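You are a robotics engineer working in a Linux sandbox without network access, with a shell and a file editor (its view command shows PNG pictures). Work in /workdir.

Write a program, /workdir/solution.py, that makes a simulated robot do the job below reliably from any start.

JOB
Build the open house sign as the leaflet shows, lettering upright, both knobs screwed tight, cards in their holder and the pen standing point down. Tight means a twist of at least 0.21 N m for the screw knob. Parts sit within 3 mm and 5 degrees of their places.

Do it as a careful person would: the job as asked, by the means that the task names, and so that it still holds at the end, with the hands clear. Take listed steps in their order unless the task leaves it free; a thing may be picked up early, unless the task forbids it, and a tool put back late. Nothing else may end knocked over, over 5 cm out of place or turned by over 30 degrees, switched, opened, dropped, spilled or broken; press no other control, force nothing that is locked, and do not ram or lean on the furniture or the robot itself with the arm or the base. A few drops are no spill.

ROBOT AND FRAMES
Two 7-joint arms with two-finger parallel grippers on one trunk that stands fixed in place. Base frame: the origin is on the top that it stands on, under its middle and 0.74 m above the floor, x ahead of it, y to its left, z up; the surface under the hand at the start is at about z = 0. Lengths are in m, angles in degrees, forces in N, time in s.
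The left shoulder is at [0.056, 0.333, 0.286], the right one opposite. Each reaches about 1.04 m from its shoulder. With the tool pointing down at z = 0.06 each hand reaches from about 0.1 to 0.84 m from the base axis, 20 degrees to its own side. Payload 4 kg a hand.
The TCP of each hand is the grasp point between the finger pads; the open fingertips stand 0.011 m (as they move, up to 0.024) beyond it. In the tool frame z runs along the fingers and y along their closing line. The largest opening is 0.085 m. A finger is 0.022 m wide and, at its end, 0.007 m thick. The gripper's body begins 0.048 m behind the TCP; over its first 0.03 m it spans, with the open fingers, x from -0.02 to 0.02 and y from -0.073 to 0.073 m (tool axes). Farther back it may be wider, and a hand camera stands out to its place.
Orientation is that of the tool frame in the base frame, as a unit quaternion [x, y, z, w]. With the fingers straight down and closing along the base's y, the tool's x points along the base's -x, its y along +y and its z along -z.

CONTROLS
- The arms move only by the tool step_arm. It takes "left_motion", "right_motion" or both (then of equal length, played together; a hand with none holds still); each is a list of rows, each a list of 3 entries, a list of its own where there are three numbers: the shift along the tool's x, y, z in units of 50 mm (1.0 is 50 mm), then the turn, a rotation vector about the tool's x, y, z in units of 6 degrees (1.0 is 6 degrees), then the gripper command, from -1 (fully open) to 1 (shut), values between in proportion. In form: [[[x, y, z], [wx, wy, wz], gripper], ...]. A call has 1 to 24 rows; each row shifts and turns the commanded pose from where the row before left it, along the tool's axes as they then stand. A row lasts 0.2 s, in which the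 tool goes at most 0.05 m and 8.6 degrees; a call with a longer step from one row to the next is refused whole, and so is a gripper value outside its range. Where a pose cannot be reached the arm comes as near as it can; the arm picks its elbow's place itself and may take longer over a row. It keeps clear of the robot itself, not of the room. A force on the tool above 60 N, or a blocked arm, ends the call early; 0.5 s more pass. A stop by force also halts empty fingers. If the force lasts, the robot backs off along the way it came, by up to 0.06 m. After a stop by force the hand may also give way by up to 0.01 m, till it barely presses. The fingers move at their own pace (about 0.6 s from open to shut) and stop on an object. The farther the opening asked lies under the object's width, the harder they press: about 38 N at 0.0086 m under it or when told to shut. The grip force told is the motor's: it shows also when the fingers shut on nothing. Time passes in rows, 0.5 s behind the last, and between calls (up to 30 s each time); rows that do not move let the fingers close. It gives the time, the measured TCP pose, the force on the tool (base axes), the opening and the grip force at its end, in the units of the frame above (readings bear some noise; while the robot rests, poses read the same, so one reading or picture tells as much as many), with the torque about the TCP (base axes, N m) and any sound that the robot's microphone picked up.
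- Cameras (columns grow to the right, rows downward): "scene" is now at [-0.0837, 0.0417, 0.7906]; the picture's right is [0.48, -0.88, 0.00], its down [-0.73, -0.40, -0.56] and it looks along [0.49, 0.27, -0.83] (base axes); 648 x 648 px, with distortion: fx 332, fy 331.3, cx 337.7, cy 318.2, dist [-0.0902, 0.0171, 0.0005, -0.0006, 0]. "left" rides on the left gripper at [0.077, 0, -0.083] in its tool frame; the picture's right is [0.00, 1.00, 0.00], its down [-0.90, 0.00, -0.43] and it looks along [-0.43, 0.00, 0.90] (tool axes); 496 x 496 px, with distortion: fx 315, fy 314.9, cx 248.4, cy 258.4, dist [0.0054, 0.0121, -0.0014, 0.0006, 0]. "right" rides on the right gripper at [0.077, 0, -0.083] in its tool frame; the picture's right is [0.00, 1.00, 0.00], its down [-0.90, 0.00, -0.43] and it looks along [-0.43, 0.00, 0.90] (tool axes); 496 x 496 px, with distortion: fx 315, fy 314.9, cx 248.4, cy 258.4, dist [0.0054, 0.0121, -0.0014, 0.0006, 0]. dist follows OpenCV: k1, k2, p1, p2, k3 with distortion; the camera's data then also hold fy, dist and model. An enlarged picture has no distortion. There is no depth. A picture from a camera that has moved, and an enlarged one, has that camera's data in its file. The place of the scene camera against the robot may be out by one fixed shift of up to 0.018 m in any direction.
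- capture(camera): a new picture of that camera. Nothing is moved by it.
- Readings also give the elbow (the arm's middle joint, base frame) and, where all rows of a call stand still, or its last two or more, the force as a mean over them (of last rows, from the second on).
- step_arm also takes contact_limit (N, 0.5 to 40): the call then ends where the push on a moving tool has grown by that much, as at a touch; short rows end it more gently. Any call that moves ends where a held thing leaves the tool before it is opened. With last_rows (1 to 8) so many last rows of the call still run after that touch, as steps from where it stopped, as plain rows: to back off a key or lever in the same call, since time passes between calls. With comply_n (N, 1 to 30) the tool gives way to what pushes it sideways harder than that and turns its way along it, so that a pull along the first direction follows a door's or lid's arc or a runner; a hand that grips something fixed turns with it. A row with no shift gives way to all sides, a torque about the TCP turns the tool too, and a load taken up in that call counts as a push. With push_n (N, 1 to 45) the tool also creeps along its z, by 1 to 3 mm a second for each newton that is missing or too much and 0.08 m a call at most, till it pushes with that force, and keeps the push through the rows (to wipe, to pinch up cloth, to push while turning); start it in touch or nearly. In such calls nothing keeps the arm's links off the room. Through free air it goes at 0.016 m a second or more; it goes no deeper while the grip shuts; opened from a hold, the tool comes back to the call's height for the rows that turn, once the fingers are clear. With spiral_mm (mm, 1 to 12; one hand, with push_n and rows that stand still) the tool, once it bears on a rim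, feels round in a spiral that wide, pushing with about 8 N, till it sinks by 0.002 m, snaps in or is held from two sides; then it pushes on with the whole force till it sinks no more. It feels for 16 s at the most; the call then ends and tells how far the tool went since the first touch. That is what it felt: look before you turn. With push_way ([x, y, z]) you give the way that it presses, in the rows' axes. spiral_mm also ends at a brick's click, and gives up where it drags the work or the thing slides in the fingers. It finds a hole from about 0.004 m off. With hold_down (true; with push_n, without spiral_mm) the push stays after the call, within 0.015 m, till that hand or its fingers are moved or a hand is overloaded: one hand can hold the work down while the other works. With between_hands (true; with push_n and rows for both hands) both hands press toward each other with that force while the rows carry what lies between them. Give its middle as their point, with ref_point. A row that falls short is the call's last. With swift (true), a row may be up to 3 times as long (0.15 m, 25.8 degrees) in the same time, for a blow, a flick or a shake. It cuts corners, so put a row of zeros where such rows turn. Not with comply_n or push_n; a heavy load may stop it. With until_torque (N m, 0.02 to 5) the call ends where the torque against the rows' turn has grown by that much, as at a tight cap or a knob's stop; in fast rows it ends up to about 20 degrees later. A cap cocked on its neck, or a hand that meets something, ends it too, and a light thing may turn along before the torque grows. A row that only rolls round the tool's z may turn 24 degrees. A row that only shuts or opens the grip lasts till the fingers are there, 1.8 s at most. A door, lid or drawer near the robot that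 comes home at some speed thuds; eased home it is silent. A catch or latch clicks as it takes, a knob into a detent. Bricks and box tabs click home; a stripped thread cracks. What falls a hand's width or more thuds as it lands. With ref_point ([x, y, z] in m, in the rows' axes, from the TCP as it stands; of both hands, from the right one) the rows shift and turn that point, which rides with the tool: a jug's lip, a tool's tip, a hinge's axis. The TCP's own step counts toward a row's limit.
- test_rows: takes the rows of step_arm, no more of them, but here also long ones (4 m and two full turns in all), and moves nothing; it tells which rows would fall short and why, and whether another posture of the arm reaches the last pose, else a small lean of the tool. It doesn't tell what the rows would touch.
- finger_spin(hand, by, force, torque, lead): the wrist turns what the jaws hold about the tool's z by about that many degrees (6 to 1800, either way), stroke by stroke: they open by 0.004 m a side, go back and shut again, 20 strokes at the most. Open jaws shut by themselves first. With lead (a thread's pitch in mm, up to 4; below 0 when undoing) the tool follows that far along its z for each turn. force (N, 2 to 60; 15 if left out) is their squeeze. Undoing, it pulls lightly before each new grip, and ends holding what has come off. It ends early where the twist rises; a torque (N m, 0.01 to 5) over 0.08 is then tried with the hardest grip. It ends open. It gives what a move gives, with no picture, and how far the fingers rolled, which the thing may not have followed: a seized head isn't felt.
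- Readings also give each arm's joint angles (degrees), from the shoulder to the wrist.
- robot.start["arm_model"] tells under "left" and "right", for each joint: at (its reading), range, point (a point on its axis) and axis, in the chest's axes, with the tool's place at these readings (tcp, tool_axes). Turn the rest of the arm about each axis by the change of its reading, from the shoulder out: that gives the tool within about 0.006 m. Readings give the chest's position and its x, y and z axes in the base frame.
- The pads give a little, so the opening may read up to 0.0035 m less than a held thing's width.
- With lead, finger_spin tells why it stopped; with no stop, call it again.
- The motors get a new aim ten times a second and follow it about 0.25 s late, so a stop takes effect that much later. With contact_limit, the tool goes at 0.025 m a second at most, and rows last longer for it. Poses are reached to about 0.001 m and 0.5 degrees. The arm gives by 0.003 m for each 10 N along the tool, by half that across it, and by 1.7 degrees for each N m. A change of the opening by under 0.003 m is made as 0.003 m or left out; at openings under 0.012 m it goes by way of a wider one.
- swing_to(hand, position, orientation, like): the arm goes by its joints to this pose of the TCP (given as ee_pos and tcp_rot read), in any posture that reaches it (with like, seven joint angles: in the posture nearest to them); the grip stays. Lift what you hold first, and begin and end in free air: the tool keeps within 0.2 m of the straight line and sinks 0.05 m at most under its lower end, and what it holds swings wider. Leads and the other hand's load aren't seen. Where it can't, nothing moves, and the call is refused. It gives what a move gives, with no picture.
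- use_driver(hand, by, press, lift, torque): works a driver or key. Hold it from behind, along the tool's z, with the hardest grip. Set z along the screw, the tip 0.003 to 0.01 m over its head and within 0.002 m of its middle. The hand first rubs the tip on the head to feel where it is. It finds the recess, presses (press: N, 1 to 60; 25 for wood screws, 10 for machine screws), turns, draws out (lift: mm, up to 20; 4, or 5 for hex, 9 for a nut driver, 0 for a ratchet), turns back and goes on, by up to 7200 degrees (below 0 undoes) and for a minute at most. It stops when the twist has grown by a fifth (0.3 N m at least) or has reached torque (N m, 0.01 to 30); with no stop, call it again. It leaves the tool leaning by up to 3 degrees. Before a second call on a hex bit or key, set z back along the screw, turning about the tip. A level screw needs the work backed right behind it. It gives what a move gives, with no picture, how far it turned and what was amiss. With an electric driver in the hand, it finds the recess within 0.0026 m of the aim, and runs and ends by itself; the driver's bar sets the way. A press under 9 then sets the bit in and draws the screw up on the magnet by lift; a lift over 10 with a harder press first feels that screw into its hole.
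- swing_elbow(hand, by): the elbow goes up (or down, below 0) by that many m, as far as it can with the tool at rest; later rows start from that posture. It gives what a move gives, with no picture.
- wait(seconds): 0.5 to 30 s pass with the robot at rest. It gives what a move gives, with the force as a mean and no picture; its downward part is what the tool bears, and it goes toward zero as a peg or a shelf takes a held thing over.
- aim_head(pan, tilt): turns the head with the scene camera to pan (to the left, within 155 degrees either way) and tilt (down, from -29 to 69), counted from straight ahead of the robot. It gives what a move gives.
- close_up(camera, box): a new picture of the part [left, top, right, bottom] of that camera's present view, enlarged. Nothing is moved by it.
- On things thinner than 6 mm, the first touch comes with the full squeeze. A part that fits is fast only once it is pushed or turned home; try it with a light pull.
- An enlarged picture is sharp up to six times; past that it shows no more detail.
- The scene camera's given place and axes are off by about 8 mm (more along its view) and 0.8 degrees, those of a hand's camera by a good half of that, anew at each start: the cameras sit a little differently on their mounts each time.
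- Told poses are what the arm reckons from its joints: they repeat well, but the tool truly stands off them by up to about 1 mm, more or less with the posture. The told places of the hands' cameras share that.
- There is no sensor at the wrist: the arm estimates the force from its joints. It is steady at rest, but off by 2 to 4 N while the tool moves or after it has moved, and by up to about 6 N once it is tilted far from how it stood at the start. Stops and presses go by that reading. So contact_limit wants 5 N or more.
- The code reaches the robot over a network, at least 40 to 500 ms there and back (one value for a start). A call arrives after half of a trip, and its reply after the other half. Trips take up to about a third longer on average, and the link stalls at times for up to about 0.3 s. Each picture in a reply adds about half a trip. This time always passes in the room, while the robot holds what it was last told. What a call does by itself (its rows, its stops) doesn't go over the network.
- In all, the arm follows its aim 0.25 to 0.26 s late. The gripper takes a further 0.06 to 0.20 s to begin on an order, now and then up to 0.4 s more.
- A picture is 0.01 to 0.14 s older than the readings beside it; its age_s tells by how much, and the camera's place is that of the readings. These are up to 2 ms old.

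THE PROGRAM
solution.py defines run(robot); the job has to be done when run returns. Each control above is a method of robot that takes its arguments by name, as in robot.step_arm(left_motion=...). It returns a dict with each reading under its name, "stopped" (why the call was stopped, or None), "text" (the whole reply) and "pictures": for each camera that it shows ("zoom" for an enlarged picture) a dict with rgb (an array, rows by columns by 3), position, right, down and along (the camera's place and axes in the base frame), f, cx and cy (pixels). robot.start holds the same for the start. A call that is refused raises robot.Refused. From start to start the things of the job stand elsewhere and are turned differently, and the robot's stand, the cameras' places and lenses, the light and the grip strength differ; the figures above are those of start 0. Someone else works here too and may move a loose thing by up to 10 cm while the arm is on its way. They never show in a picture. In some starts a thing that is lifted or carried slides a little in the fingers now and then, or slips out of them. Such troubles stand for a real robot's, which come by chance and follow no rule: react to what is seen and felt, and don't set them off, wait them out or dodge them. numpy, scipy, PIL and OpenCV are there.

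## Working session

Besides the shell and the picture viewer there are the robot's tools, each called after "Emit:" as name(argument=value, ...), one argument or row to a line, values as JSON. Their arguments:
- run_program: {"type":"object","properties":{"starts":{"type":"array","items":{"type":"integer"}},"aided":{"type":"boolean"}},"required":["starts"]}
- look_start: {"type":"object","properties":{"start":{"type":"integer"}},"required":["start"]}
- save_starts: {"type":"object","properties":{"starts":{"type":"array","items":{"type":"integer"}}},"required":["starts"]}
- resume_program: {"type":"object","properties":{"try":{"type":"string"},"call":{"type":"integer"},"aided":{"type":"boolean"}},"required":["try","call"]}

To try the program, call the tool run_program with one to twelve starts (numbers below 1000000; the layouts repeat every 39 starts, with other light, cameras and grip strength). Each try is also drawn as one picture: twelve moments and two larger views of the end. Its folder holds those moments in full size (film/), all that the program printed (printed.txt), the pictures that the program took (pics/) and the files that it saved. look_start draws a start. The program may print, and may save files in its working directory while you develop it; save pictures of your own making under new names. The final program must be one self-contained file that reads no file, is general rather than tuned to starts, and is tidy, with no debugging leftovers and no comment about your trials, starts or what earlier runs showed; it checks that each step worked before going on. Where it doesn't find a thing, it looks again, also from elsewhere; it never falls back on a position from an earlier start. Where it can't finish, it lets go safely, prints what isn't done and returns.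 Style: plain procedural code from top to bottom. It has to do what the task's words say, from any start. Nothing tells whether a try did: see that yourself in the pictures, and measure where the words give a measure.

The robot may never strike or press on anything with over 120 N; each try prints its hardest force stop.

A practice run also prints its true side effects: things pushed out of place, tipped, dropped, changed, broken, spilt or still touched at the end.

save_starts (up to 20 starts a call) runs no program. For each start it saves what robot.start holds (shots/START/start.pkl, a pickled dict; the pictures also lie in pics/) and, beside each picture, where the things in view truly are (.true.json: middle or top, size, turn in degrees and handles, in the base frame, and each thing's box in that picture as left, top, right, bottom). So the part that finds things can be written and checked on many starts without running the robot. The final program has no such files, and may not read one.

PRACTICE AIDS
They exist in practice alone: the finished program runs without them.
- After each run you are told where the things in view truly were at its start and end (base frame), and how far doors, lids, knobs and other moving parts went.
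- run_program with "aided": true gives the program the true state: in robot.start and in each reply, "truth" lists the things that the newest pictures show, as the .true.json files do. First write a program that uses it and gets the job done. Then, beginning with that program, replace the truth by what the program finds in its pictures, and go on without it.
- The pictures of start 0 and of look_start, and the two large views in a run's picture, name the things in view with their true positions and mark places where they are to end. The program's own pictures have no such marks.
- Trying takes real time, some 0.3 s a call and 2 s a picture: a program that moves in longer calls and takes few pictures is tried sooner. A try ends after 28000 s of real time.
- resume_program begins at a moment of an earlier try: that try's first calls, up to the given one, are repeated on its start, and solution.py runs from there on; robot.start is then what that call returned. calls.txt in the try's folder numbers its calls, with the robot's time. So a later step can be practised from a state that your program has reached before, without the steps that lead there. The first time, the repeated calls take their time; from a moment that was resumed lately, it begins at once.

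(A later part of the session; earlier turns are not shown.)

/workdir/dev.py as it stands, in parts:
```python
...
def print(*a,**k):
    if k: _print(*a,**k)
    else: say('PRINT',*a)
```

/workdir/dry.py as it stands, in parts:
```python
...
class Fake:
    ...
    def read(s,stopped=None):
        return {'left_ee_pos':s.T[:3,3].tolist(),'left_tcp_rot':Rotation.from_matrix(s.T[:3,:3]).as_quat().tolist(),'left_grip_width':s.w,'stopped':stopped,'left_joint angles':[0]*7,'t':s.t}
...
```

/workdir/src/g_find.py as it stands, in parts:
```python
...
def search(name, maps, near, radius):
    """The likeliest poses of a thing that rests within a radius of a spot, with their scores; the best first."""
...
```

```bash
cd /workdir && ./lq 028_start192 470 700 | grep -v " fit " | cut -c1-170 | head -60; grep -h "lowered" runs/02[3-8]_*/log.txt | wc -l
```

```text
470 1165.0 in place second knob [ -1.   -0.2   0.1  -0.   -0.  -15. ]
470 1165.0 === bring holder
470 1165.0 plan holder cost 6.3 tool (0.118 0.157 0.037 lean 15 cam -59) grasp [ 0. 16. 37.] w26  to [0.266, 0.479, 0.029] t8 0.0s
475 1174.7 plan holder cost 2.1 tool (0.118 0.157 0.037 lean 15 cam -59) grasp [ 0. 16. 37.] w26  to [0.266, 0.479, 0.029] t8 0.0s
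479 1180.3 grip 0.000 -> 0.0261 38.2
482 1183.5    stop: step_arm stopped in row 11 (left hand): the held thing left the tool; the commanded pose is now the measured one F [1.6, 0.8, -0.4] w 0.0
482 1183.5    SOUND ['thud']
483 1187.2 TROUBLE in move : the arm was stopped: stopped in row 11 (left hand): the held thing left the tool; the commanded pose is now the measured one
484 1188.3 PRINT the arm was stopped: stopped in row 11 (left hand): the held thing left the tool; the commanded pose is now the measured one; trying again
499 1214.2 NOT IN PLACE holder [ -73.7 -243.4  -21.3   -4.6   -5.9  106.4]
499 1214.2 plan holder cost 6.7 tool (0.173 0.230 0.041 lean 31 cam 17) grasp [  0. -16.  37.] w26  to [0.266, 0.479, 0.029] t8 0.0s
502 1225.9 plan holder cost 2.5 tool (0.173 0.230 0.041 lean 31 cam 16) grasp [  0. -16.  37.] w26  to [0.266, 0.479, 0.029] t8 0.0s
506 1231.4 grip 0.000 -> 0.0264 38.3
515 1244.7 load moved [ 0.1  0.2 -0.2  0.1 -0.7  0.1] host shift [0.1 0.2 0.2 0.  0.  0. ] w 0.0261
519 1250.5 lowered short 7.1 feel [0. 0. 0.] off [0.39 0.13] (0.261 0.463 0.072 lean 37 cam 84) F [3.6, 0.2, -2.7]
523 1252.5 load moved [ 0.3 -0.  -0.  -0.  -0.5  0. ] host shift [-0.   0.2  0.2  0.   0.   0. ] w 0.0261
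527 1261.8 lowered short 7.0 feel [0. 0. 0.] off [-0.21 -0.58] (0.260 0.462 0.072 lean 38 cam 84) F [3.8, -0.8, -1.5]
531 1263.8 load moved [-0.  -0.  -0.  -0.1 -0.   0. ] host shift [0.3 0.2 0.3 0.  0.  0. ] w 0.0261
535 1273.2 lowered short 8.6 feel [1.2 0.  0. ] off [-0.33  1.83] (0.261 0.464 0.074 lean 37 cam 85) F [2.6, 0.4, -2.2]
539 1275.2 load moved [0.1 0.2 0.2 0.2 1.1 0.2] host shift [0.1 0.2 0.1 0.  0.  0. ] w 0.0261
543 1280.9 lowered short 6.8 feel [-1.2 -0.  -0. ] off [ 0.4  -1.08] (0.261 0.462 0.072 lean 39 cam 85) F [2.1, 1.2, 0.2]
547 1282.9 load moved [-0.2  0.1  0.2  0.1 -0.1 -0. ] host shift [0.1 0.3 0.2 0.  0.  0. ] w 0.0261
551 1288.8 lowered short 6.8 feel [0.  1.2 0. ] off [ 1.05 -0.32] (0.262 0.462 0.072 lean 38 cam 85) F [2.6, -0.2, -0.8]
555 1290.8 load moved [-0.1 -0.  -0.2  0.1 -0.2 -0. ] host shift [0.1 0.1 0.2 0.  0.  0. ] w 0.0261
559 1296.9 lowered short 0.4 feel [-0.  -1.2 -0. ] off [-0.37  0.17] (0.260 0.463 0.066 lean 38 cam 84) F [2.4, -1.5, -1.1]
560 1298.1 grip 0.035 -> 0.0347 0.1
564 1301.1 in place holder [ -0.2   0.4  -0.2  -0.1  -0.4 179.8]
564 1301.1 === bring cards
564 1301.1 plan cards cost 4.6 tool (0.353 0.037 0.063 lean 45 cam -104) grasp [ 0. 48. 55.] w14  to [0.265, 0.479, 0.031] t0 0.2s
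571 1325.9 plan cards cost 0.0 tool (0.352 0.038 0.063 lean 45 cam -104) grasp [ 0. 48. 55.] w14  to [0.265, 0.479, 0.031] t0 0.2s
575 1331.8 grip 0.000 -> 0.0145 37.2
585 1352.1 load moved [-2.4  0.1  1.   0.   4.7  0.2] host shift [ 0.  -0.1  0.3  0.   0.   0. ] w 0.0139
592 1362.8 load moved [ 0.4  0.1 -0.1  0.1  0.2  0. ] host shift [0. 0. 0. 0. 0. 0.] w 0.0139
592 1362.8 lowered short 0.6 feel [0. 0. 0.] off [0.1  0.33] (0.265 0.529 0.085 lean 50 cam 90) F [3.0, 1.0, -0.8]
593 1364.3 grip 0.023 -> 0.0228 0.1
597 1367.3 in place cards [ 0.2 -0.3  0.   0.2 -0.1 -0.2]
597 1367.3 === bring pen
608 1383.5 plan pen cost 1.7 tool (0.424 0.205 0.132 lean 8 cam -64) grasp [  0.    1.8 123.9] w11  to [0.266, 0.364, 0.016] t0 0.2s
611 1387.3 plan pen cost -2.4 tool (0.424 0.206 0.132 lean 8 cam -64) grasp [  0.    1.8 123.9] w11  to [0.266, 0.364, 0.016] t0 0.2s
615 1392.9 grip 0.000 -> 0.0109 37.4
622 1401.6 load moved [-0.7  0.5 -0.3  0.3  0.1  0. ] host shift [-0.3  0.8 -0.3  0.   0.   0. ] w 0.0109
626 1407.9 lowered short 0.3 feel [0. 0. 0.] off [0.58 0.14] (0.265 0.365 0.140 lean 7 cam -60) F [2.2, -0.3, 0.6]
627 1409.0 grip 0.020 -> 0.0205 0.1
631 1411.8 NOT IN PLACE pen [  -0.9   -1.     2.6   -5.    -7.1 -174.2]
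631 1411.8 plan pen cost 2.4 tool (0.270 0.372 0.127 lean 6 cam 5) grasp [  0.   0. 109.] w11  to [0.266, 0.364, 0.016] t0 0.1s
637 1420.1 plan pen cost -2.0 tool (0.271 0.373 0.126 lean 6 cam 5) grasp [  0.   0. 109.] w11  to [0.266, 0.364, 0.016] t0 0.1s
641 1427.7 grip 0.000 -> 0.0109 38.1
648 1433.6 load moved [ 1.  -0.  -0.8 -0.1 -0.8  0. ] host shift [-0.3  0.2  0.1  0.   0.   0. ] w 0.0109
652 1442.4 lowered short 1.7 feel [0. 0. 0.] off [-0.11  0.22] (0.265 0.363 0.126 lean 1 cam 30) F [1.4, -1.4, -1.3]
653 1443.5 grip 0.020 -> 0.0205 0.0
657 1446.5 in place pen [   0.2   -0.5    0.     0.2   -0.7 -150. ]
658 1457.5 END cpu 216 pics 167
845
```

```bash
cd /workdir && cat > hs.py <<'E'
import glob,re,sys
name=sys.argv[1]
for d in sorted(glob.glob('runs/02[1-9]_*')+glob.glob('runs/03*')):
    try: L=open(d+'/log.txt').read().splitlines()
    except: continue
    on=False; out=[]
    for l in L:
        if '=== bring' in l: on=l.endswith('bring '+name)
        if not on: continue
        m=re.search(r'plan .* grasp \[(.*?)\].* to \[(.*?)\] t(\d+)',l)
        if m: p='[g %s to %s t%s]'%(' '.join(m[1].split()),m[2][:12],m[3])
        if 'grip 0.000' in l: out.append(p)
        m=re.search(r'lowered short (\S+).*lean (\d+) cam (\S+)\)',l)
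        if m: out.append('%s(l%s c%s)'%(m[1],m[2],m[3]) if out and out[-1][0]=='[' else m[1])
        if 'TROUBLE' in l: out.append('TR')
        if 'in place '+name in l: out.append('OK')
    if out: print(d[5:],' '.join(out)[:260])
E
python hs.py holder
```

```text
021_start4 [g 0. 48. 37. to 0.264, 0.38, t0] 0.3(l45 c91) OK
021_start6 [g 0. 48. 37. to 0.265, 0.48, t0] 0.0(l45 c90) OK
023_start64 [g 0. 48. 37. to 0.215, 0.429 t2] 0.7(l30 c89) OK
023_start66 [g 0. 48. 37. to 0.215, 0.43, t2] TR [g 0. 48. 37. to 0.215, 0.43, t2] TR TR TR
023_start72 [g 0. 48. 37. to 0.261, 0.48, t2] 0.8(l46 c89) OK
024_start0 [g 0. 48. 37. to 0.215, 0.429 t0] -3.5(l42 c90) [g 0. 48. 37. to 0.215, 0.429 t0] 4.4(l45 c90) TR -3.2 [g 0. 8. 7. to 0.378, 0.238 t90] TR [g 0. 16. 7. to 0.378, 0.238 t90] 0.5(l30 c60) [g 0. 48. 37. to 0.215, 0.429 t0] 0.2(l45 c90) OK
024_start41 [g 0. 48. 37. to 0.266, 0.38, t2] 0.7(l30 c89) OK
024_start51 [g 0. 48. 37. to 0.265, 0.38, t0] 0.4(l52 c90) OK
024_start55 [g 0. 48. 37. to 0.265, 0.481 t2] 0.5(l43 c88) OK
024_start64 [g 0. 48. 37. to 0.215, 0.43, t2] 1.0(l30 c89) OK
024_start66 [g 0. 48. 37. to 0.215, 0.43, t2] TR [g 0. 48. 37. to 0.215, 0.43, t2] TR TR TR
024_start67 [g 0. 48. 37. to 0.215, 0.38, t2] 7.7(l38 c88) 7.8 7.9 0.6 OK
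024_start72 [g 0. 48. 37. to 0.265, 0.48, t2] 0.9(l45 c87) OK
026_start103 [g 0. -16. 37. to 0.216, 0.431 t8] -0.2(l46 c82) OK
026_start105 [g 0. 8. 37. to 0.385, 0.25, t0] -0.2(l45 c61) [g 0. -16. 37. to 0.215, 0.43, t8] 0.4(l46 c82) OK
026_start111 [g 0. 16. 37. to 0.265, 0.48, t8] 0.2(l11 c89) OK
026_start78 [g 0. -16. 37. to 0.215, 0.429 t8] 2.2(l45 c82) [g 0. 48. 37. to 0.215, 0.429 t8] 7.0(l47 c82) 0.8 OK
026_start79 [g 0. 16. 37. to 0.265, 0.48, t8] -0.1(l17 c88) OK
026_start80 [g 0. -16. 37. to 0.267, 0.38, t8] 1.4(l46 c82) OK
026_start85 [g 0. 24. 37. to 0.265, 0.431 t8] 0.4(l17 c88) OK
026_start93 [g 0. 16. 37. to 0.266, 0.48, t8] 0.3(l17 c88) OK
026_start94 [g 0. -24. 32. to 0.435, 0.3,  t0] 0.0(l7 c-30) [g 0. 16. 37. to 0.265, 0.48, t8] 0.5(l11 c89) OK
026_start98 [g 0. 24. 37. to 0.265, 0.48, t8] -0.2(l11 c89) OK
027_start106 [g 0. 40. 37. to 0.215, 0.38, t8] 0.5(l46 c82) OK
027_start120 [g 0. 16. 37. to 0.265, 0.38, t0] 0.4(l15 c90) OK
027_start121 [g 0. -16. 37. to 0.265, 0.379 t8] TR [g 22. -8. 14. to 0.158, -0.10 t90] 0.0(l45 c-30) [g 0. 32. 37. to 0.265, 0.379 t8] 0.3(l53 c80) OK
027_start122 [g 0. -16. 37. to 0.265, 0.38, t8] 0.1(l45 c82) OK
027_start123 [g 0. 24. 37. to 0.265, 0.481 t8] 0.4(l11 c89) OK
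027_start124 [g 0. -16. 37. to 0.266, 0.43, t8] TR [g 0. -16. 37. to 0.266, 0.43, t8] -2.2(l46 c82) [g 0. 32. 37. to 0.266, 0.43, t8] -1.2(l53 c79) OK
027_start125 [g 0. 8. 37. to 0.265, 0.38, t0] -0.1(l15 c90) OK
027_start126 [g 0. -16. 37. to 0.267, 0.431 t8] 0.2(l45 c82) OK
027_start128 [g 0. 16. 37. to 0.264, 0.43, t0] TR [g 22. 0. 14. to 0.321, -0.03 t90] 0.8(l45 c-90) [g 0. -16. 37. to 0.264, 0.43, t0] 6.6(l38 c90) 0.2 OK
027_start131 [g 0. 0. 37. to 0.265, 0.48, t0] 5.7(l7 c90) -0.1 OK
027_start90 [g 0. 8. 37. to 0.265, 0.38, t0] TR [g 22. 0. 14. to 0.239, -0.09 t90] 1.4(l46 c150) [g 0. 8. 7. to 0.234, -0.08 t90] TR [g 0. 24. 37. to 0.265, 0.38, t0] 6.6(l45 c-89) 6.3 6.5 7.1 5.9 9.1 TR 3.0 [g 0. 16. 37. to 0.265, 0.38, t0] -0.4(l15 c90) OK
028_start166 [g 0. -16. 37. to 0.216, 0.43, t8] 0.6(l46 c82) OK
028_start173 [g 0. -16. 37. to 0.266, 0.38, t8] 0.1(l46 c82) OK
028_start174 [g 0. -16. 37. to 0.266, 0.431 t8] -0.3(l46 c82) OK
028_start175 [g 0. -16. 37. to 0.266, 0.38, t8] 0.2(l45 c83) OK
028_start177 [g 0. 16. 37. to 0.265, 0.48, t8] 4.6(l13 c88) 3.3 7.3 6.1 3.7 [g 0. 32. 37. to 0.265, 0.48, t8] 5.4(l11 c89) 3.0 7.3 4.7 5.0 2.0 [g 0. 48. 37. to 0.265, 0.48, t0] TR -0.3 [g 0. 48. 32. to 0.265, 0.48, t0] 0.9(l52 c91) [g 0. 32. 37. to 0.265, 0.48, t8] 4.8(l11
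028_start178 [g 0. -16. 37. to 0.215, 0.43, t8] 0.1(l46 c82) OK
028_start180 [g 0. -16. 37. to 0.266, 0.38, t8] 0.5(l45 c82) OK
028_start182 [g 0. -16. 37. to 0.216, 0.429 t8] 0.4(l46 c82) [g 0. 48. 37. to 0.215, 0.429 t0] 0.1(l45 c90) OK
028_start187 [g 0. 16. 37. to 0.265, 0.479 t8] 0.1(l11 c89) OK
028_start192 [g 0. 16. 37. to 0.266, 0.479 t8] TR [g 0. -16. 37. to 0.266, 0.479 t8] 7.1(l37 c84) 7.0 8.6 6.8 6.8 0.4 OK
028_start193 [g 0. -16. 37. to 0.216, 0.43, t8] 7.8(l45 c82) 2.1 OK
```

```bash
cd /workdir && cat src/b_fit.py && sed -n 1,215p src/g_find.py
```

```text
# ---------------------------------------------------------------- fitting models to pictures

CROWD = 60  # more points than this on a model in one picture add little: their errors are alike


def project(view, points):
    """Pixels of points given in the camera's frame."""
    return points[..., :2] / np.maximum(points[..., 2:], 1e-3) * view['f'] + view['centre']


def pick(image, uv):
    """The nearest pixels; the rim's for points outside the picture."""
    at = np.clip(uv + 0.5, 0, np.array(image.shape[1::-1]) - 1).astype(np.int32)
    return image[at[..., 1], at[..., 0]]


def edge_points(view, model, M, screens=(), step=5.0):
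    """Points on the edges that show, closer on short ones; M leads into the camera's frame.

    Also gives each point's edge, with 1 in the place for outlines wherever it is one in this view."""
    E = model['edges'].copy()
    eye = np.linalg.inv(M)[:3, 3]
    sight = unit(eye - (E[:, :3] + E[:, 3:6]) / 2)
    facing = np.array([(sight * E[:, 6:9]).sum(1), (sight * E[:, 9:12]).sum(1)])
    outline = facing.prod(0) < 0
    shown = outline | (E[:, 12] == 0) & (facing.min(0) > 0.05)
    E[:, 12] = outline
    E = E[shown & (apply(M, E[:, :3])[:, 2] > 0.02) & (apply(M, E[:, 3:6])[:, 2] > 0.02)]
    length = np.minimum(norm(project(view, apply(M, E[:, :3])) - project(view, apply(M, E[:, 3:6]))), 4000)
    size, square = norm(E[:, :3] - E[:, 3:6]), np.abs(E[:, 6:12]).sum(1) == 2
    length *= np.where(square & (size > 0.005), np.sqrt(size.max(initial=0) / size) ** 0.8, 1)
    ends = np.cumsum(length)
    marks = np.arange(step / 2, ends[-1] if len(ends) else 0, step)
    which = np.searchsorted(ends, marks)
    E = E[which]
    points = E[:, 3:6] - ((ends[which] - marks) / length[which])[:, None] * (E[:, 3:6] - E[:, :3])
    seen = pick(view['open'], project(view, apply(M, points))) > 0
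    points, E = points[seen], E[seen]
    seen = ~hidden(eye, points, model['cores'], -0.0004) & ~hidden(np.zeros(3), apply(M, points), screens, -0.0004)
    return points[seen], E[seen]


def edge_normals(view, M, points, edges):
    """The points' pixels, and the directions across their edges there, which lead out of the thing."""
    uv = project(view, apply(M, points))
    along, out = (project(view, apply(M, points + 1e-4 * unit(way))) - uv
                  for way in (edges[:, 3:6] - edges[:, :3], edges[:, 6:9] + edges[:, 9:12]))
    normal = unit(along)[:, ::-1] * [1, -1]
    return uv, np.where((normal * out).sum(1, keepdims=True) < 0, -normal, normal)


def sample(image, uv):
    uv = uv.astype(np.float32)
    return cv2.remap(image, uv[..., 0], uv[..., 1], cv2.INTER_LINEAR, borderMode=cv2.BORDER_REPLICATE)


def nearest_edges(view, colour, edges, uv, normal, reach, scale):
    """For each point the likeliest edge across it: how far off in pixels, and how clear (0 to 1).

    An edge is likelier with the thing's colour on its inner side and, if it is an outline, not on its outer one."""
    span = int(np.ceil(reach)) + 2
    steps = np.arange(-span, span + 1)
    line = uv[:, None] + steps[None, :, None] * normal[:, None]
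    side = (normal[:, ::-1] * [1, -1])[:, None]
    profile = sum(sample(view['image'], line + k * side) for k in (-2, -1, 0, 1, 2)) / 5
    slope = norm(profile[:, 2:] - profile[:, :-2])
    mid, before, after = slope[:, 1:-1], slope[:, :-2], slope[:, 2:]
    clear = mid ** 2 / (mid ** 2 + view['faint'] ** 2) * ((mid >= before) & (mid > after))
    paint = likeness(view, colour)
    inner = np.maximum(*(sample(paint, line[:, 2:-2] - k * normal[:, None]) for k in (1.5, 3)))
    outer = np.maximum(*(sample(paint, line[:, 2:-2] + k * normal[:, None]) for k in (3, 3 + 0.002 * scale)))
    suits = np.where(edges[:, 12:13] > 0, inner * (1 - 0.65 * outer), np.minimum(inner, outer))
    suits = np.where(edges[:, 13:] > 0, suits + 0.05, 1)
    best = np.argmax(clear * suits * mid ** 0.3 * np.exp(-0.5 * (steps[2:-2] / (0.6 * reach)) ** 2), 1)
    m, b, a, clear, suits = (each[np.arange(len(uv)), best] for each in (mid, before, after, clear, suits))
    fine = np.clip(0.5 * (a - b) / np.maximum(2 * m - a - b, 1e-9), -0.5, 0.5)
    return steps[2:-2][best] + fine, clear * np.minimum(suits / 0.35, 1)


def fit(jobs, sigma, reach, step=5.0):
    """Finds the numbers x (0 give or take sigma) that lay models on their edges in pictures.

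    A job is (view, model, function from x to the model's frame in the camera's, screens in the camera's frame).
    reach is how far off (m) the edges may be at first. Gives x and, for each job, how many edge points it has and found."""
    sigma = np.array(sigma, float)
    x = np.zeros(len(sigma))
    free = np.flatnonzero(sigma)
    tally = np.zeros((len(jobs), 2))
    for narrowing in (1, 0.6, 0.35, 0.2, 0.1, 0.05, 0):
        marks = []
        for k, (view, model, place, screens) in enumerate(jobs):
            M = place(x)
            points, edges = edge_points(view, model, M, screens, step)
            tally[k] = 0
            if len(points) < 4:
                continue
            uv, normal = edge_normals(view, M, points, edges)
            scale = view['f'] / np.median(apply(M, points)[:, 2])
            pixels = np.clip(reach * narrowing * scale, 2.5, 60)
            off, clear = nearest_edges(view, model['colour'], edges, uv, normal, pixels, scale)
            tally[k] = len(off), np.sum(clear * np.exp(-0.5 * (off / max(1.2, 0.0003 * scale)) ** 2))
            marks.append((view, place, points, uv + off[:, None] * normal, normal, clear / (1 + len(off) / CROWD), pixels))
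        for _ in range(3):
            H, g = np.eye(len(free)), -x[free] / sigma[free]
            for view, place, points, goal, normal, clear, pixels in marks:
                M = place(x)
                now = project(view, apply(M, points))
                miss = ((goal - now) * normal).sum(1)
                J = np.zeros((len(points), len(free)))
                for i, k in enumerate(free):
                    moved = place(x + 1e-3 * sigma * (np.arange(len(x)) == k))
                    if not np.array_equal(moved, M):
                        J[:, i] = ((project(view, apply(moved, points)) - now) * normal).sum(1) * 1e3
                weight = clear / (1 + (miss / (0.3 * pixels)) ** 2) ** 2 / (0.6 * pixels) ** 2
                H += J.T @ (weight[:, None] * J)
                g += J.T @ (weight * miss)
            x[free] += np.linalg.solve(H, g) * sigma[free]
    return x, tally

# ---------------------------------------------------------------- finding things

def over(name, spots):
    """How far spots (x, y) lie within the rim of a flat thing; below zero outside it."""
    S, half = placed(things[name]['pose'], things[name]['kind']['hull'])[0]
    return (half[:2] - np.abs((spots - S[:2, 3]) @ S[:2, :2])).min(-1)


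def floor_at(spots):
    """The height of the table, the mat or the base at spots (x, y)."""
    z = np.zeros(len(spots))
    for name, top in (('mat', MAT_TOP), ('base', MAT_TOP + 0.026)):
        if things[name]['pose'] is not None:
            z[over(name, spots) > 0] = top
    return z


def resting(kind, rest, spots, yaws):
    """Poses of a part that rests so with its middle over the spots, turned by the yaws."""
    poses = np.tile(np.eye(4), (len(spots), 1, 1))
    poses[:, :3, :3] = turns(Z, yaws) @ rest[:3, :3]
    poses[:, :2, 3] = spots - (poses[:, :3, :3] @ kind['middle'])[:, :2]
    poses[:, 2, 3] = floor_at(spots) + rest[2, 3] - (kind['edges'][:, :3] @ rest[2, :3]).min()
    return poses


def outline_scores(kind, poses, maps, depth):
    """For each pose, how well and how evenly the part's colour lies inside its outline and not outside."""
    S, half = kind['outline']
    contrasts, shown, lengths = [], [], []
    for view, colour, free in maps:
        M = (into_camera(view) @ poses @ S).astype(np.float32)
        sight = unit(-np.einsum('nji,nj->ni', M[:, :3, :3], M[:, :3, 3]))
        for axis, extent, direction in zip(np.eye(3), half, M.T[:3, :3].transpose(0, 2, 1)):
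            across = np.cross(sight, axis)
            along = np.linspace(-0.7, 0.7, 2 + int(4 * extent / half.max()), dtype=np.float32) * np.float32(extent)
            depths = np.clip([[-depth], [depth]], -np.abs(unit(across)) @ half, None)[..., None]
            for side in (-1, 1):
                rims = np.sign(side * across) * half + depths * side * unit(across)
                rims = np.einsum('nij,snj->sni', M[:, :3, :3], rims.astype(np.float32)) + M[:, :3, 3]
                uv = project(view, rims[:, None] + along[:, None, None] * direction)
                counts = pick(free, uv).prod(0)
                within, without = pick(colour, uv)
                contrasts.append((counts * (within - without)).sum(0) / np.maximum(counts.sum(0), 1))
                shown.append(counts.mean(0))
                lengths.append(np.sqrt(norm(across) * extent))
    contrasts, shown, lengths = np.reshape([contrasts, shown, lengths], (3, len(maps), 6, -1))
    weights = shown * lengths / lengths.sum(1, keepdims=True)
    total = weights.sum((0, 1)) + 0.15
    mean = (weights * contrasts).sum((0, 1)) / total
    uneven = (weights * np.maximum(mean - contrasts, 0)).sum((0, 1)) / total
    return (mean - 0.5 * uneven) * np.minimum(weights.sum(1).max(0) / 0.7, 1)


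def by_silhouette(kind, near, maps):
    """The poses with their middle near a point in which a rounded part best covers the patch of its colour."""
    middles = near + grid(*[[-0.004, 0, 0.004]] * 3)
    attitudes = [(0, 0), (180, 0), *grid([25, 60, 90, 125, 154], steps(0, 330, 30)), *grid([100], steps(15, 345, 30))]
    poses = np.array([[frame(middle) @ turn(Z, yaw) @ turn(X, tilt) @ frame(-kind['middle']) for middle in middles]
                      for tilt, yaw in attitudes])
    scores = np.zeros(poses.shape[:2])
    for view, colour, free in maps:
        M = into_camera(view) @ poses
        lumps = [project(view, lump @ M[..., :3, :3].swapaxes(2, 3) + M[..., None, :3, 3]) for lump in kind['lumps']]
        corner = np.concatenate(lumps, 2).min((0, 1, 2))
        scale = 64 / (np.concatenate(lumps, 2) - corner).max()
        gain = cv2.warpAffine((colour - 0.4) * free, np.c_[np.eye(2), -corner] * scale, (64, 64))
        for k in np.ndindex(scores.shape):
            mask = np.zeros((64, 64), np.float32)
            for uv in lumps:
                fill_hull(mask, (uv[k] - corner) * scale, 1)
            scores[k] += np.vdot(mask, gain)
    return [poses[k, np.argmax(scores[k])] for k in [*np.argsort(-scores.max(1))[:4], 0]]


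def tumble(kind, pose, maps):
    """Lets a pose wander in all ways, by ever smaller steps, to where its outline fits best."""
    S, half = kind['outline']
    levers = np.sqrt(half @ half - half ** 2)
    chance = np.random.default_rng(0)
    for spread in (0.012, 0.009, 0.006, 0.004, 0.003, 0.002):
        moves = np.tile(np.eye(4), (1200, 1, 1))
        moves[1:, :3, 3] = chance.normal(0, spread, (1199, 3)) * chance.random((1199, 1))
        moves[1:, :3, :3] = Rotation.from_rotvec(chance.normal(0, spread / levers, (1199, 3)) * 0.7).as_matrix()
        poses = pose @ S @ moves @ inv(S)
        scores = outline_scores(kind, poses, maps, np.clip(spread, 0.002, 0.004))
        pose = poses[np.argmax(scores)]
    return pose


def colour_maps(name, views, shunned=()):
    """For each view: the view, where it shows a thing's colour, and where nothing else lays claim to it."""
    colour, floors = things[name]['kind']['colour'], ('mat', 'base') if things[name]['moved'] else ('mat',)
    claimed = [(S, half + 0.002) for S, half in [*hulls(name, *floors), *shunned]]
    speck = np.ones((3, 3) if 'white' in colour else (1, 1), np.uint8)
    return [(view, cv2.GaussianBlur(cv2.morphologyEx(likeness(view, colour), cv2.MORPH_OPEN, speck), (0, 0), 0.7),
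             unclaimed(view, claimed)) for view in views]


def colour_layer(maps, spots, height):
    """How much of the colour shows at a height over the floor at spots (x, y), in the views that see there."""
    points = np.c_[spots, floor_at(spots) + height]
    colours, counts = 0, 0.3
    for view, colour, free in maps:
        uv = project(view, apply(into_camera(view), points))
        colours, counts = colours + pick(colour * free, uv), counts + pick(free, uv)
    return np.float32(colours / counts)


def search(name, maps, near, radius):
    """The likeliest poses of a thing that rests within a radius of a spot, with their scores; the best first."""
    kind = things[name]['kind']
    S, half = kind['outline']
    step = np.clip(np.median(half) / 3, 0.003, 0.015)
    yaw_step = min(np.degrees(1.5 * step / half.max()), 15)
    ticks, around = (step * np.arange(-int(r / step) - 3, int(r / step) + 4) for r in (radius, norm(half)))
    spots, cells = near[:2] + grid(ticks, ticks), grid(around, around, [0])
    allowed = name == 'mat' or (norm(spots) > 0.075) & (over('mat', spots) > -ROOM_ROUND_MAT)
    found = []
    for rest in kind['lies']:
        box = resting(kind, rest, np.full((1, 2), 9.0), np.zeros(1))[0] @ S
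        tall = np.abs(box[2, :3]) @ half
        rises = tall * np.array([-0.7, 0, 0.7] if tall > 0.016 else [0])
        layers = [colour_layer(maps, spots, box[2, 3] + rise).reshape(len(ticks), -1) for rise in rises]
        trials = []
        for yaw in np.arange(0, 360 if rest[2, 2] < 0.99 else 1 if kind['twins'] is ALL_ROUND else 180, yaw_step):
            hint = 0
            for rise, layer in zip(rises, layers):
                outside = (np.abs((cells + rise * Z) @ (turn(Z, yaw) @ box)[:3, :3]) - half).max(1) / step
                inside, ring = outside < 0.5, (outside > 0.5) & (outside < 2.5)
                kernel = np.float32(inside / inside.sum() - 0.4 * ring / ring.sum()).reshape(len(around), -1)
                hint = hint + cv2.filter2D(layer, -1, kernel).ravel() * allowed / len(rises)
            trials.append(np.c_[spots, np.full(len(spots), yaw), hint][hint > 0.1])
        trials = np.vstack(trials)
        trials = trials[np.argsort(-trials[:, 3])[:20000], :3]
        if not len(trials):
            continue
        merits = outline_scores(kind, resting(kind, rest, trials[:, :2], trials[:, 2]), maps, step)
        while merits.max() > 0.03 and sum(each[2] is rest for each in found) < 4:
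            top = trials[np.argmax(merits)]
            merits[norm(trials[:, :2] - top[:2]) < max(half.max() / 2, 0.02)] = 0
            for wide, depth in ((1.5, 0.75 * step), (0.5, min(0.75 * step, 0.002 + 0.04 * half.max()))):
                close = top + grid(*[np.linspace(-wide, wide, 7)] * 3) * [step, step, yaw_step]
                poses = resting(kind, rest, close[:, :2], close[:, 2])
                scores = outline_scores(kind, poses, maps, depth)
                top = close[np.argmax(scores)]
            found.append((scores.max(), poses[np.argmax(scores)], rest))
    return sorted((each[:2] for each in found), key=lambda each: -each[0])


def on_faces(name, pose, view, points, squarely):
    """The pixels of points on the faces of a thing's outline, and which of them show, at least so squarely."""
    kind, M = things[name]['kind'], into_camera(view) @ pose
    S, half = kind['outline']
    normals = np.trunc((points - S[:3, 3]) / half * 1.001)
    uv = project(view, apply(M, points))
    seen = (pick(view['open'], uv) > 0) & ((unit(inv(M)[:3, 3] - points) * normals).sum(1) > squarely)
    return uv, seen & ~hidden(np.zeros(3), apply(M, points), screens(view, name) + placed(M, kind['hull'][1:]), -0.0004)


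def paint_match(name, pose, views, colour, points):
    """How much of a colour shows at points on the faces of a thing's outline."""
    values = [[0.0]]
    for view in views:
        uv, seen = on_faces(name, pose, view, points, 0.12)
        values.append(pick(likeness(view, colour), uv[seen]))
    return np.concatenate(values).mean()


def groove_match(name, pose, views):
    """How clearly a groove shows where a post in this pose has it; below zero where plain wood shows there."""
    evidence = 0.0
    for view in views:
        for points in things[name]['kind']['groove']:
            uv, seen = on_faces(name, pose, view, points, 0.2)
            left, middle, right = pick(view['tint'], uv)[:, 2].reshape(3, -1)
            contrast = np.abs(middle - np.clip(middle, np.minimum(left, right), np.maximum(left, right)))
            seen = seen.reshape(3, -1).all(0) & (norm(np.ptp(uv.reshape(3, -1, 2), axis=0)) > 7)
            evidence += np.mean(seen * np.minimum(contrast / 0.3 - 1, 1))
    return evidence


def right_way_round(name, pose, views):
    """Of the ways in which a panel or post fills its outline, the one that fits its lettering or groove best.

    Its last pose counts too; that of a panel counts little once it has been lost."""
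    thing, kind = things[name], things[name]['kind']
    if kind['groove']:
        tips, habit = (0, 180) if pose[2, 2] < 0.7 else (0,), 0.1
        poses = [pose @ about(kind['middle'], turn(X, tip) @ T) for tip in tips for T in ALL_ROUND[::6]]
        merits = [groove_match(name, each, views) + 2 * paint_match(name, each, views, 'white', kind['tenon'])
                  for each in poses]
    elif len(kind['bare']):
        poses = [pose @ about(kind['middle'], turn(X, tip) @ facing) for tip in (0, 180) for facing in HALF_TURNS]
        merits = [paint_match(name, each, views, kind['colour'], kind['bare']) for each in poses]
        habit = 0.04 if thing['lost'] else 0.3
    else:
        return pose
    return poses[np.argmax(merits + habit * np.array([np.vdot(each[:3, :3], thing['pose'][:3, :3]) for each in poses]))]


def fit_thing(name, guess, views, sigma, reach, axes=None, hosts=()):
    """Lays a thing on its edges from a guess that is good to sigma (shifts and turns along the axes).

    Hosts may each shift a little, and so may the head's view against the hand's. Gives the pose, the share of edges
    found, the match of the colours, a score from both, the hosts' shifts, and the share of their edges that is amiss."""
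    kind = things[name]['kind']
    pivot = frame(apply(guess, kind['middle']), None if axes is None else axes[:3, :3])
    rest = inv(pivot) @ guess

    def placing(view, k):
        M, head = into_camera(view), view['camera'] == 'scene'
        if k < 0:
            return lambda x: M @ shifted(pivot, head * x[6:9]) @ nudge(x) @ rest
```

```bash
cd /workdir && sed -n 215,399p src/g_find.py; cat > hs2.py <<'E'
import pickle,glob,sys,numpy as np
np.set_printoptions(precision=1,suppress=True,linewidth=200)
for d in sorted(glob.glob('runs/02[78]_*')):
    REC,V=pickle.load(open(d+'/rec.pkl','rb')); seen=set(); n=0
    for r in REC:
        if r['what']=='fit' and r['name']=='holder' and r['hosts'] and r['call'] not in seen:
            seen.add(r['call']); n+=1
            if n>3: break
            T={t['name']:t for t in r['truth']}
            if 'card holder' not in T or 'sign base' not in T: continue
            p=r['result']['pose']; m=p[:3,:3]@[0,0,.014]+p[:3,3]; b=r['things']['base']['pose']
            eh=(m-T['card holder']['centre'])*1e3; eb=(b[:2,3]-T['sign base']['centre'][:2])*1e3; sh=r['result']['shifts'][0]*1e3
            print(d[5:],r['call'],'holder err',eh,'base err',eb,'shift',sh,'=> aim error (true holder - true recess)',eb+sh[:2]-eh[:2], 'uncorr',eb-eh[:2],'yaw',T['sign base']['yaw'],np.degrees(np.arctan2(b[1,0],b[0,0])).round(1))
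E
python hs2.py
```

```text
            return lambda x: M @ shifted(pivot, head * x[6:9]) @ nudge(x) @ rest
        return lambda x: M @ shifted(things[hosts[k]]['pose'], head * x[6:9] + x[9:].reshape(-1, 3)[k])

    models = {name: kind, **{host: dict(things[host]['kind'], edges=things[host]['kind']['mouth']) for host in hosts}}
    jobs = [(view, models[each], placing(view, k), screens(view, each))
            for k, each in enumerate(models, -1) for view in views]
    slack = 0.0007 * any(view['camera'] == 'left' for view in views)
    x, tally = fit(jobs, [*sigma, slack, slack, slack, *[0.0015, 0.0015, 0.0007] * len(hosts)], reach)
    points, found = tally.reshape(-1, len(views), 2).sum(1).T
    pose = pivot @ nudge(x) @ rest
    paint = [paint_match(name, pose, views, *each) for each in kind['paint']]
    return dict(pose=pose, points=points[0], found=found[0], share=found[0] / (points[0] + 3) / kind['sharpness'], paint=paint[0],
                score=found[0] / (points[0] + 20) + 0.3 * sum(paint) + kind['bias'] * (pose[2, 2] > 0.8),
                shifts=x[9:].reshape(-1, 3), amiss=np.sum(points[1:] - found[1:]) / (np.sum(points[1:]) + 20))


def best_fit(name, guesses, views, sigma, reach, axes=None):
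    return max((fit_thing(name, guess, views, sigma, reach, axes) for guess in guesses), key=lambda each: each['score'])


def levelled(kind, pose):
    """The pose in which the part rests on what is under it, if that is near the given one; else None."""
    for rest in kind['lies'] + kind['rests']:
        for turned in (rest, rest @ turn(Z, 180), rest @ turn(Z, 90), rest @ turn(Z, -90)):
            up = pose[:3, :3] @ turned[2, :3]
            if kind['twins'] is ALL_ROUND and rest[2, 2] < 0.99:
                up = Z - pose[2, 2] * pose[:3, 2]
            if angle(up, Z) < 15:
                middle = apply(pose, kind['middle'])
                level = about(middle, turn(unit(np.cross(up, Z)), angle(up, Z))) @ pose
                gap = apply(level, kind['edges'][:, :3])[:, 2].min() - floor_at(middle[None, :2])[0] - rest[2, 3]
                if abs(gap) < 0.006:
                    return shifted(level, -gap * Z)
    return None


def propped(name, level, inset=0.001):
    """How a level part would lie on what is under it (by more than the inset); None if level or too steep."""
    S, half = things[name]['kind']['outline']
    box = level @ S
    upward = np.abs(box[2, :3]) > 0.9
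    inner = np.maximum(half - inset, 0.001)
    arms = grid(*([0] if up else steps(-h, h, 0.003) for up, h in zip(upward, inner))) @ box[:2, :3].T
    under = heights(box[:2, 3] + arms, racks() + cores(name))
    lowest = box[2, 3] - half @ upward
    if np.ptp(under) == 0 and under[0] < lowest + 0.001:
        return None
    z, *slope = linprog(X, -np.c_[np.ones(len(arms)), arms], -under, bounds=(None, None)).x
    normal = np.r_[np.negative(slope), 1]
    tip = turn(unit(np.cross(Z, normal)), angle(Z, normal))
    return shifted(about([*box[:2, 3], lowest], tip) @ level, (z - lowest) * Z) if norm(slope) < 1.5 else None


def lookalikes(kind, pose):
    return [pose @ about(kind['outline'][0][:3, 3], T) for T in kind['lookalikes']]


def candidates(name, views, loose):
    """Poses that a thing may have near where it is thought to be."""
    thing, kind, maps = things[name], things[name]['kind'], colour_maps(name, views)
    found = search(name, maps, middle_of(name), 0.05)
    poses = [pose for score, pose in found[:3] if score > 0.6 * found[0][0]]
    if loose:
        poses = [tumble(kind, pose, maps) for pose in poses[:2]] + poses
    if poses and kind['lumps']:
        poses = by_silhouette(kind, apply(poses[0], kind['middle']), maps)
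    return [each for pose in [thing['pose'], *poses] for each in lookalikes(kind, pose)]


def seats_near(name, poses):
    """The poses of the goals that lie near one of the given poses, each turned as that is."""
    kind, seats = things[name]['kind'], []
    for goal in things[name]['goals']:
        pose = min(poses, key=lambda pose: norm((pose - goal['pose'])[:3, 3]))
        if goal['hosts'] and not goal['cost'] and norm((pose - goal['pose'])[:3, 3]) < 0.02:
            seats.append(min((goal['pose'] @ twin for twin in kind['twins']), key=lambda seat: np.abs(seat - pose).sum()))
    return seats


def judge(name, guesses, views, loose):
    """The best fit from the guesses. A part lies at rest or in a seat, unless it is loose and clearly looks otherwise."""
    thing, kind, fits = things[name], things[name]['kind'], []
    if loose:
        loosely = [0.004, 0.004, 0.002, 3, 3, 6]
        pose = best_fit(name, guesses, views, loosely, 0.005)['pose']
        found = best_fit(name, [pose @ frame(slide) for slide in kind['slides']], views, loosely, 0.004)
        corners = apply(found['pose'], kind['edges'][:, :3])
        sunk = np.max(np.minimum(floor_at(corners[:, :2]), MAT_TOP) - corners[:, 2])
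        fits.append((-0.1 - 40 * max(sunk - 0.002, 0), found))
        guesses = [found['pose'], *guesses]
    levels = [pose for pose in (levelled(kind, guess) for guess in guesses) if pose is not None]
    if levels:
        flatly = [0.004, 0.004, 0, 0, 0, 6]
        pose = best_fit(name, levels, views, flatly, 0.005)['pose']
        levels = [pose @ frame(slide) for slide in kind['slides'] if abs(pose[2, :3] @ slide) < 0.0005]
        fits.append((0, best_fit(name, levels, views, flatly, 0.003)))
        props = [pose for pose in (propped(name, level) for level in levels) if pose is not None]
        if props and loose and not kind['lumps']:
            fits.append((-0.04, best_fit(name, props, views, [0.003, 0.003, 0.001, 1.5, 1.5, 4], 0.004)))
    for seat in seats_near(name, [thing['pose']] + [found['pose'] for _, found in fits]):
        fits.append((0.08, fit_thing(name, seat, views, [0.001, 0.001, 0.0005, 0.7, 0.7, 1.5], 0.003)))
    favour, found = max(fits, key=lambda each: each[0] + each[1]['score'])
    return dict(found, pose=right_way_round(name, found['pose'], views), score=found['score'] + favour)


def spot(name, views, near, radius, shunned=()):
    """Finds a thing roughly in pictures from afar. Tells whether it was found."""
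    kind = things[name]['kind']
    things[name].update(pose=None, sure=False)
    found = search(name, colour_maps(name, views, shunned), near, radius)
    fits = [(merit, fit_thing(name, guess, views, [0.005, 0.005, 0, 0, 0, 3], 0.006))
            for merit, pose in found[:6] if merit > max(0.5 * found[0][0], 0.12)
            for guess in (lookalikes(kind, pose) if name == 'base' else [pose])]
    if fits:
        things[name]['pose'] = max(fits, key=lambda each: 1.5 * each[0] + each[1]['score'])[1]['pose']
    return bool(fits)


def calibrate(camera, views, names, sigma, reach, loose):
    """Finds the error of a camera's told pose from standing things, whose own places may be off by loose.

    Gives the share of their edges that this camera shows."""
    def moved(name, x):
        dx, dy, yaw = x[6:].reshape(-1, 3)[names.index(name)]
        return things[name]['pose'] @ nudge([dx, dy, 0, 0, 0, yaw])

    def placing(view, name):
        M, own = into_camera(view), view['camera'] == camera
        return lambda x: inv(nudge(own * x)) @ M @ moved(name, x)

    jobs = [(view, things[name]['kind'], placing(view, name), screens(view, name)) for view in views for name in names]
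    x, tally = fit(jobs, [sigma] * 3 + [sigma * 100] * 3 + [loose, loose, loose * 200] * len(names), reach)
    lenses[camera]['error'] = lenses[camera]['error'] @ nudge(x)
    for name in names:
        things[name]['pose'] = moved(name, x)
    points, found = tally[[job[0]['camera'] == camera for job in jobs]].sum(0)
    return found / (points + 3)


def calibrate_from_afar(view):
    """Calibrates a camera that may be far off, from a picture of the base, which may yet be the other way round."""
    lens, base, trials = lenses[view['camera']], things['base'], []
    for pose in lookalikes(base['kind'], base['pose']):
        for shift in grid(*[steps(-0.04, 0.04, 0.01)] * 2, [-0.025, 0, 0.025]):
            base['pose'], lens['error'] = pose, frame(shift)
            trials.append((calibrate(view['camera'], [view], ['base'], 0.015, 0.009, 0), pose, lens['error']))
    _, base['pose'], lens['error'] = max(trials, key=lambda trial: trial[0])


def mat_tint(views):
    points = apply(things['mat']['pose'], grid(steps(-0.13, 0.13, 0.01), steps(-0.35, 0.35, 0.01), [MAT_TOP]))
    tints = []
    for view in views:
        uv = project(view, apply(into_camera(view), points))
        tints.append(pick(view['tint'], uv[pick(view['open'], uv) > 0]))
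    return np.median(np.vstack(tints), 0)


def find_clutter(views):
    """Boxes round whatever is neither bare mat, bare table nor a known thing: low on the mat, high beside it."""
    cell, centre = 0.002, things['mat']['pose'][:2, 3]
    xs, ys = steps(-0.3, 0.3, cell) + centre[0], steps(-0.66, 0.66, cell) + centre[1]
    spots = grid(xs, ys)
    within = over('mat', spots)
    foreign, seen = np.abs(within) > 0.006, np.zeros(len(spots), bool)
    claimed = [(S, half + 0.004) for S, half in racks() + hulls('mat')]
    for view in views:
        uv = project(view, apply(into_camera(view), np.c_[spots, (within > 0) * MAT_TOP]))
        tint = pick(view['tint'], uv) - lenses['left']['tint']
        warm = tint[:, 0] - tint[:, 1]
        free = pick(unclaimed(view, claimed), uv) > 0
        foreign &= ~free | np.where(within > 0, warm > 0.18, warm < 0.15)
        seen |= free
    mask = (foreign & seen).reshape(len(xs), len(ys)).astype(np.uint8)
    count, labels = cv2.connectedComponents(cv2.morphologyEx(mask, cv2.MORPH_CLOSE, np.ones((3, 3), np.uint8)))
    solids = []
    for label in range(1, count):
        cells = labels.ravel() == label
        on_mat = within[cells].mean() > 0
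        middle, size, yaw = cv2.minAreaRect(spots[cells].astype(np.float32))
        if cells.sum() >= (3 if on_mat else 100):
            top = 0.021 if on_mat else 0.15 if cells.sum() * cell ** 2 > 0.4 * size[0] * size[1] else 0.01
            half = np.array(size) / 2 + 0.002
            solids.append(solid([*-half, 0], [*half, top], frame([*middle, 0]) @ turn(Z, yaw)))
    return solids
027_start106 329 holder err [-0.4  0.4 -0.5] base err [-0.6  0.2] shift [ 0.4 -0.1 -0.6] => aim error (true holder - true recess) [ 0.2 -0.3] uncorr [-0.2 -0.2] yaw -90.0 0.1
027_start120 223 holder err [ 0.3 -0.5  0.1] base err [0.3 0.2] shift [-0.  -0.5 -0.1] => aim error (true holder - true recess) [-0.1  0.1] uncorr [-0.   0.6] yaw -90.0 -0.1
027_start121 396 holder err [-0.3 -0.5  0.4] base err [-0.5 -0.6] shift [ 0.4  0.6 -0.2] => aim error (true holder - true recess) [0.3 0.6] uncorr [-0.1 -0. ] yaw -90.0 0.0
027_start122 404 holder err [-1.  -1.2  0.3] base err [-0.9 -0.3] shift [-0.  -0.4  0.2] => aim error (true holder - true recess) [0.  0.6] uncorr [0.1 0.9] yaw -90.0 0.0
027_start123 410 holder err [ 0.   0.  -0.2] base err [-0.2  0.9] shift [ 0.1 -0.7  0. ] => aim error (true holder - true recess) [-0.1  0.1] uncorr [-0.2  0.9] yaw -90.0 0.0
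027_start124 346 holder err [-0.2  0.4 -1.7] base err [ 1.  -0.1] shift [-0.8  0.1  0.2] => aim error (true holder - true recess) [ 0.4 -0.4] uncorr [ 1.2 -0.5] yaw -90.0 0.1
027_start124 372 holder err [-0.4 -0.4 -2. ] base err [ 1.  -0.1] shift [-0.7 -0.2 -0.3] => aim error (true holder - true recess) [0.7 0.1] uncorr [1.4 0.3] yaw -90.0 0.1
027_start125 287 holder err [-0.4 -0.4 -0.3] base err [ 0.  -0.4] shift [-0.   0.3 -0.1] => aim error (true holder - true recess) [0.4 0.3] uncorr [ 0.4 -0. ] yaw -90.0 0.1
027_start126 489 holder err [ 0.2  0.3 -0.2] base err [1.2 1.2] shift [-0.5 -0.1 -0.1] => aim error (true holder - true recess) [0.5 0.8] uncorr [1.1 0.9] yaw -90.0 0.0
027_start128 460 holder err [-0.4  0.7  0.6] base err [-0.6  0.1] shift [-0.2 -0.   0.2] => aim error (true holder - true recess) [-0.4 -0.6] uncorr [-0.1 -0.6] yaw -90.0 0.1
027_start128 468 holder err [-0.4 -0.3 -0.3] base err [-0.6  0.1] shift [-0.   0.  -0.2] => aim error (true holder - true recess) [-0.2  0.4] uncorr [-0.2  0.4] yaw -90.0 0.1
027_start131 267 holder err [-0.1  0.6 -0.7] base err [0.2 0.1] shift [ 0.2  0.3 -0.1] => aim error (true holder - true recess) [ 0.6 -0.1] uncorr [ 0.4 -0.4] yaw -90.0 0.1
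027_start131 275 holder err [ 0.3  0.1 -0.4] base err [0.2 0.1] shift [ 0.2  0.4 -0.2] => aim error (true holder - true recess) [0.2 0.4] uncorr [-0.  0.] yaw -90.0 0.1
027_start90 289 holder err [-1.2  1.7 -0.5] base err [ 0.4 -0.2] shift [ 0.1 -0.2  0.3] => aim error (true holder - true recess) [ 1.6 -2. ] uncorr [ 1.5 -1.8] yaw -90.0 0.2
027_start90 300 holder err [-0.7  1.8  0.2] base err [ 0.4 -0.2] shift [-0.  -0.1  0.3] => aim error (true holder - true recess) [ 1.  -2.1] uncorr [ 1.  -1.9] yaw -90.0 0.2
027_start90 311 holder err [-1.2  1.7 -0.8] base err [ 0.4 -0.2] shift [ 0.1 -0.2  0.1] => aim error (true holder - true recess) [ 1.7 -2. ] uncorr [ 1.6 -1.8] yaw -90.0 0.2
028_start166 463 holder err [ 0.3 -0.7 -0.4] base err [0.4 0. ] shift [-0.2  0.1 -0.6] => aim error (true holder - true recess) [-0.1  0.8] uncorr [0.1 0.7] yaw -90.0 0.1
028_start173 475 holder err [ 0.5  0.3 -0.3] base err [0.6 0.2] shift [ 0.1  0.2 -0.4] => aim error (true holder - true recess) [0.2 0.1] uncorr [ 0.1 -0.1] yaw -90.0 0.1
028_start174 441 holder err [-0.1  1.   0. ] base err [0.4 0.9] shift [-0.6  0.2  0.1] => aim error (true holder - true recess) [-0.1  0.1] uncorr [ 0.4 -0.1] yaw -90.0 0.0
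028_start175 449 holder err [ 0.4 -0.5  0.1] base err [0.2 0.2] shift [ 0.3 -0.3 -0.1] => aim error (true holder - true recess) [0.  0.4] uncorr [-0.3  0.7] yaw -90.0 0.1
028_start177 532 holder err [-0.2 -0.6  1.1] base err [-0.2  0.4] shift [ 0.7 -1.2  0.3] => aim error (true holder - true recess) [ 0.6 -0.1] uncorr [-0.1  1.1] yaw -90.0 0.1
028_start177 540 holder err [-0.  -0.6  0.5] base err [-0.2  0.4] shift [ 0.4 -1.4  0.2] => aim error (true holder - true recess) [ 0.2 -0.4] uncorr [-0.2  1.1] yaw -90.0 0.1
028_start177 548 holder err [-0.4 -0.2  0.3] base err [-0.2  0.4] shift [ 0.3 -1.2  0.2] => aim error (true holder - true recess) [ 0.5 -0.6] uncorr [0.2 0.6] yaw -90.0 0.1
028_start178 417 holder err [-0.4  0.5  0.1] base err [-0.3  0.3] shift [ 0.4  0.1 -0.1] => aim error (true holder - true recess) [ 0.5 -0.1] uncorr [ 0.1 -0.2] yaw -90.0 0.0
028_start180 486 holder err [-0.1 -0.3 -0.5] base err [-0.  -0.2] shift [-0.2 -0.  -0.2] => aim error (true holder - true recess) [-0.1  0. ] uncorr [0.1 0.1] yaw -90.0 -0.1
028_start182 440 holder err [-0.1 -0.8 -0.3] base err [ 0.3 -0.6] shift [-0.3  0.2 -0.7] => aim error (true holder - true recess) [0.  0.4] uncorr [0.3 0.2] yaw -90.0 0.0
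028_start182 465 holder err [-0.2 -0.3  0.2] base err [ 0.3 -0.6] shift [-0.3  0.3 -0.2] => aim error (true holder - true recess) [0.2 0.1] uncorr [ 0.4 -0.2] yaw -90.0 0.0
028_start187 456 holder err [-0.1 -0.8 -0. ] base err [-0.1 -0.8] shift [ 0.3 -0.1  0.2] => aim error (true holder - true recess) [0.4 0. ] uncorr [0.  0.1] yaw -90.0 0.0
028_start192 515 holder err [ 0.6 -0.7  1.4] base err [ 0.4 -0.9] shift [ 0.2 -0.1 -0.2] => aim error (true holder - true recess) [ 0.1 -0.3] uncorr [-0.2 -0.2] yaw -90.0 0.1
028_start192 523 holder err [ 0.5 -0.8  1.3] base err [ 0.4 -0.9] shift [ 0.3 -0.1 -0.1] => aim error (true holder - true recess) [ 0.2 -0.2] uncorr [-0.1 -0.1] yaw -90.0 0.1
028_start192 531 holder err [ 0.1 -0.5  0.9] base err [ 0.4 -0.9] shift [ 0.3  0.1 -0.4] => aim error (true holder - true recess) [ 0.6 -0.4] uncorr [ 0.3 -0.5] yaw -90.0 0.1
028_start193 649 holder err [-0.1 -0.9  1.3] base err [ 0.2 -0.4] shift [ 0.   0.2 -0.4] => aim error (true holder - true recess) [0.4 0.7] uncorr [0.3 0.6] yaw -90.0 0.1
028_start193 657 holder err [0.3 0.  1.7] base err [ 0.2 -0.4] shift [ 0.1  0.4 -0.5] => aim error (true holder - true recess) [0.1 0.1] uncorr [-0.  -0.4] yaw -90.0 0.1
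```

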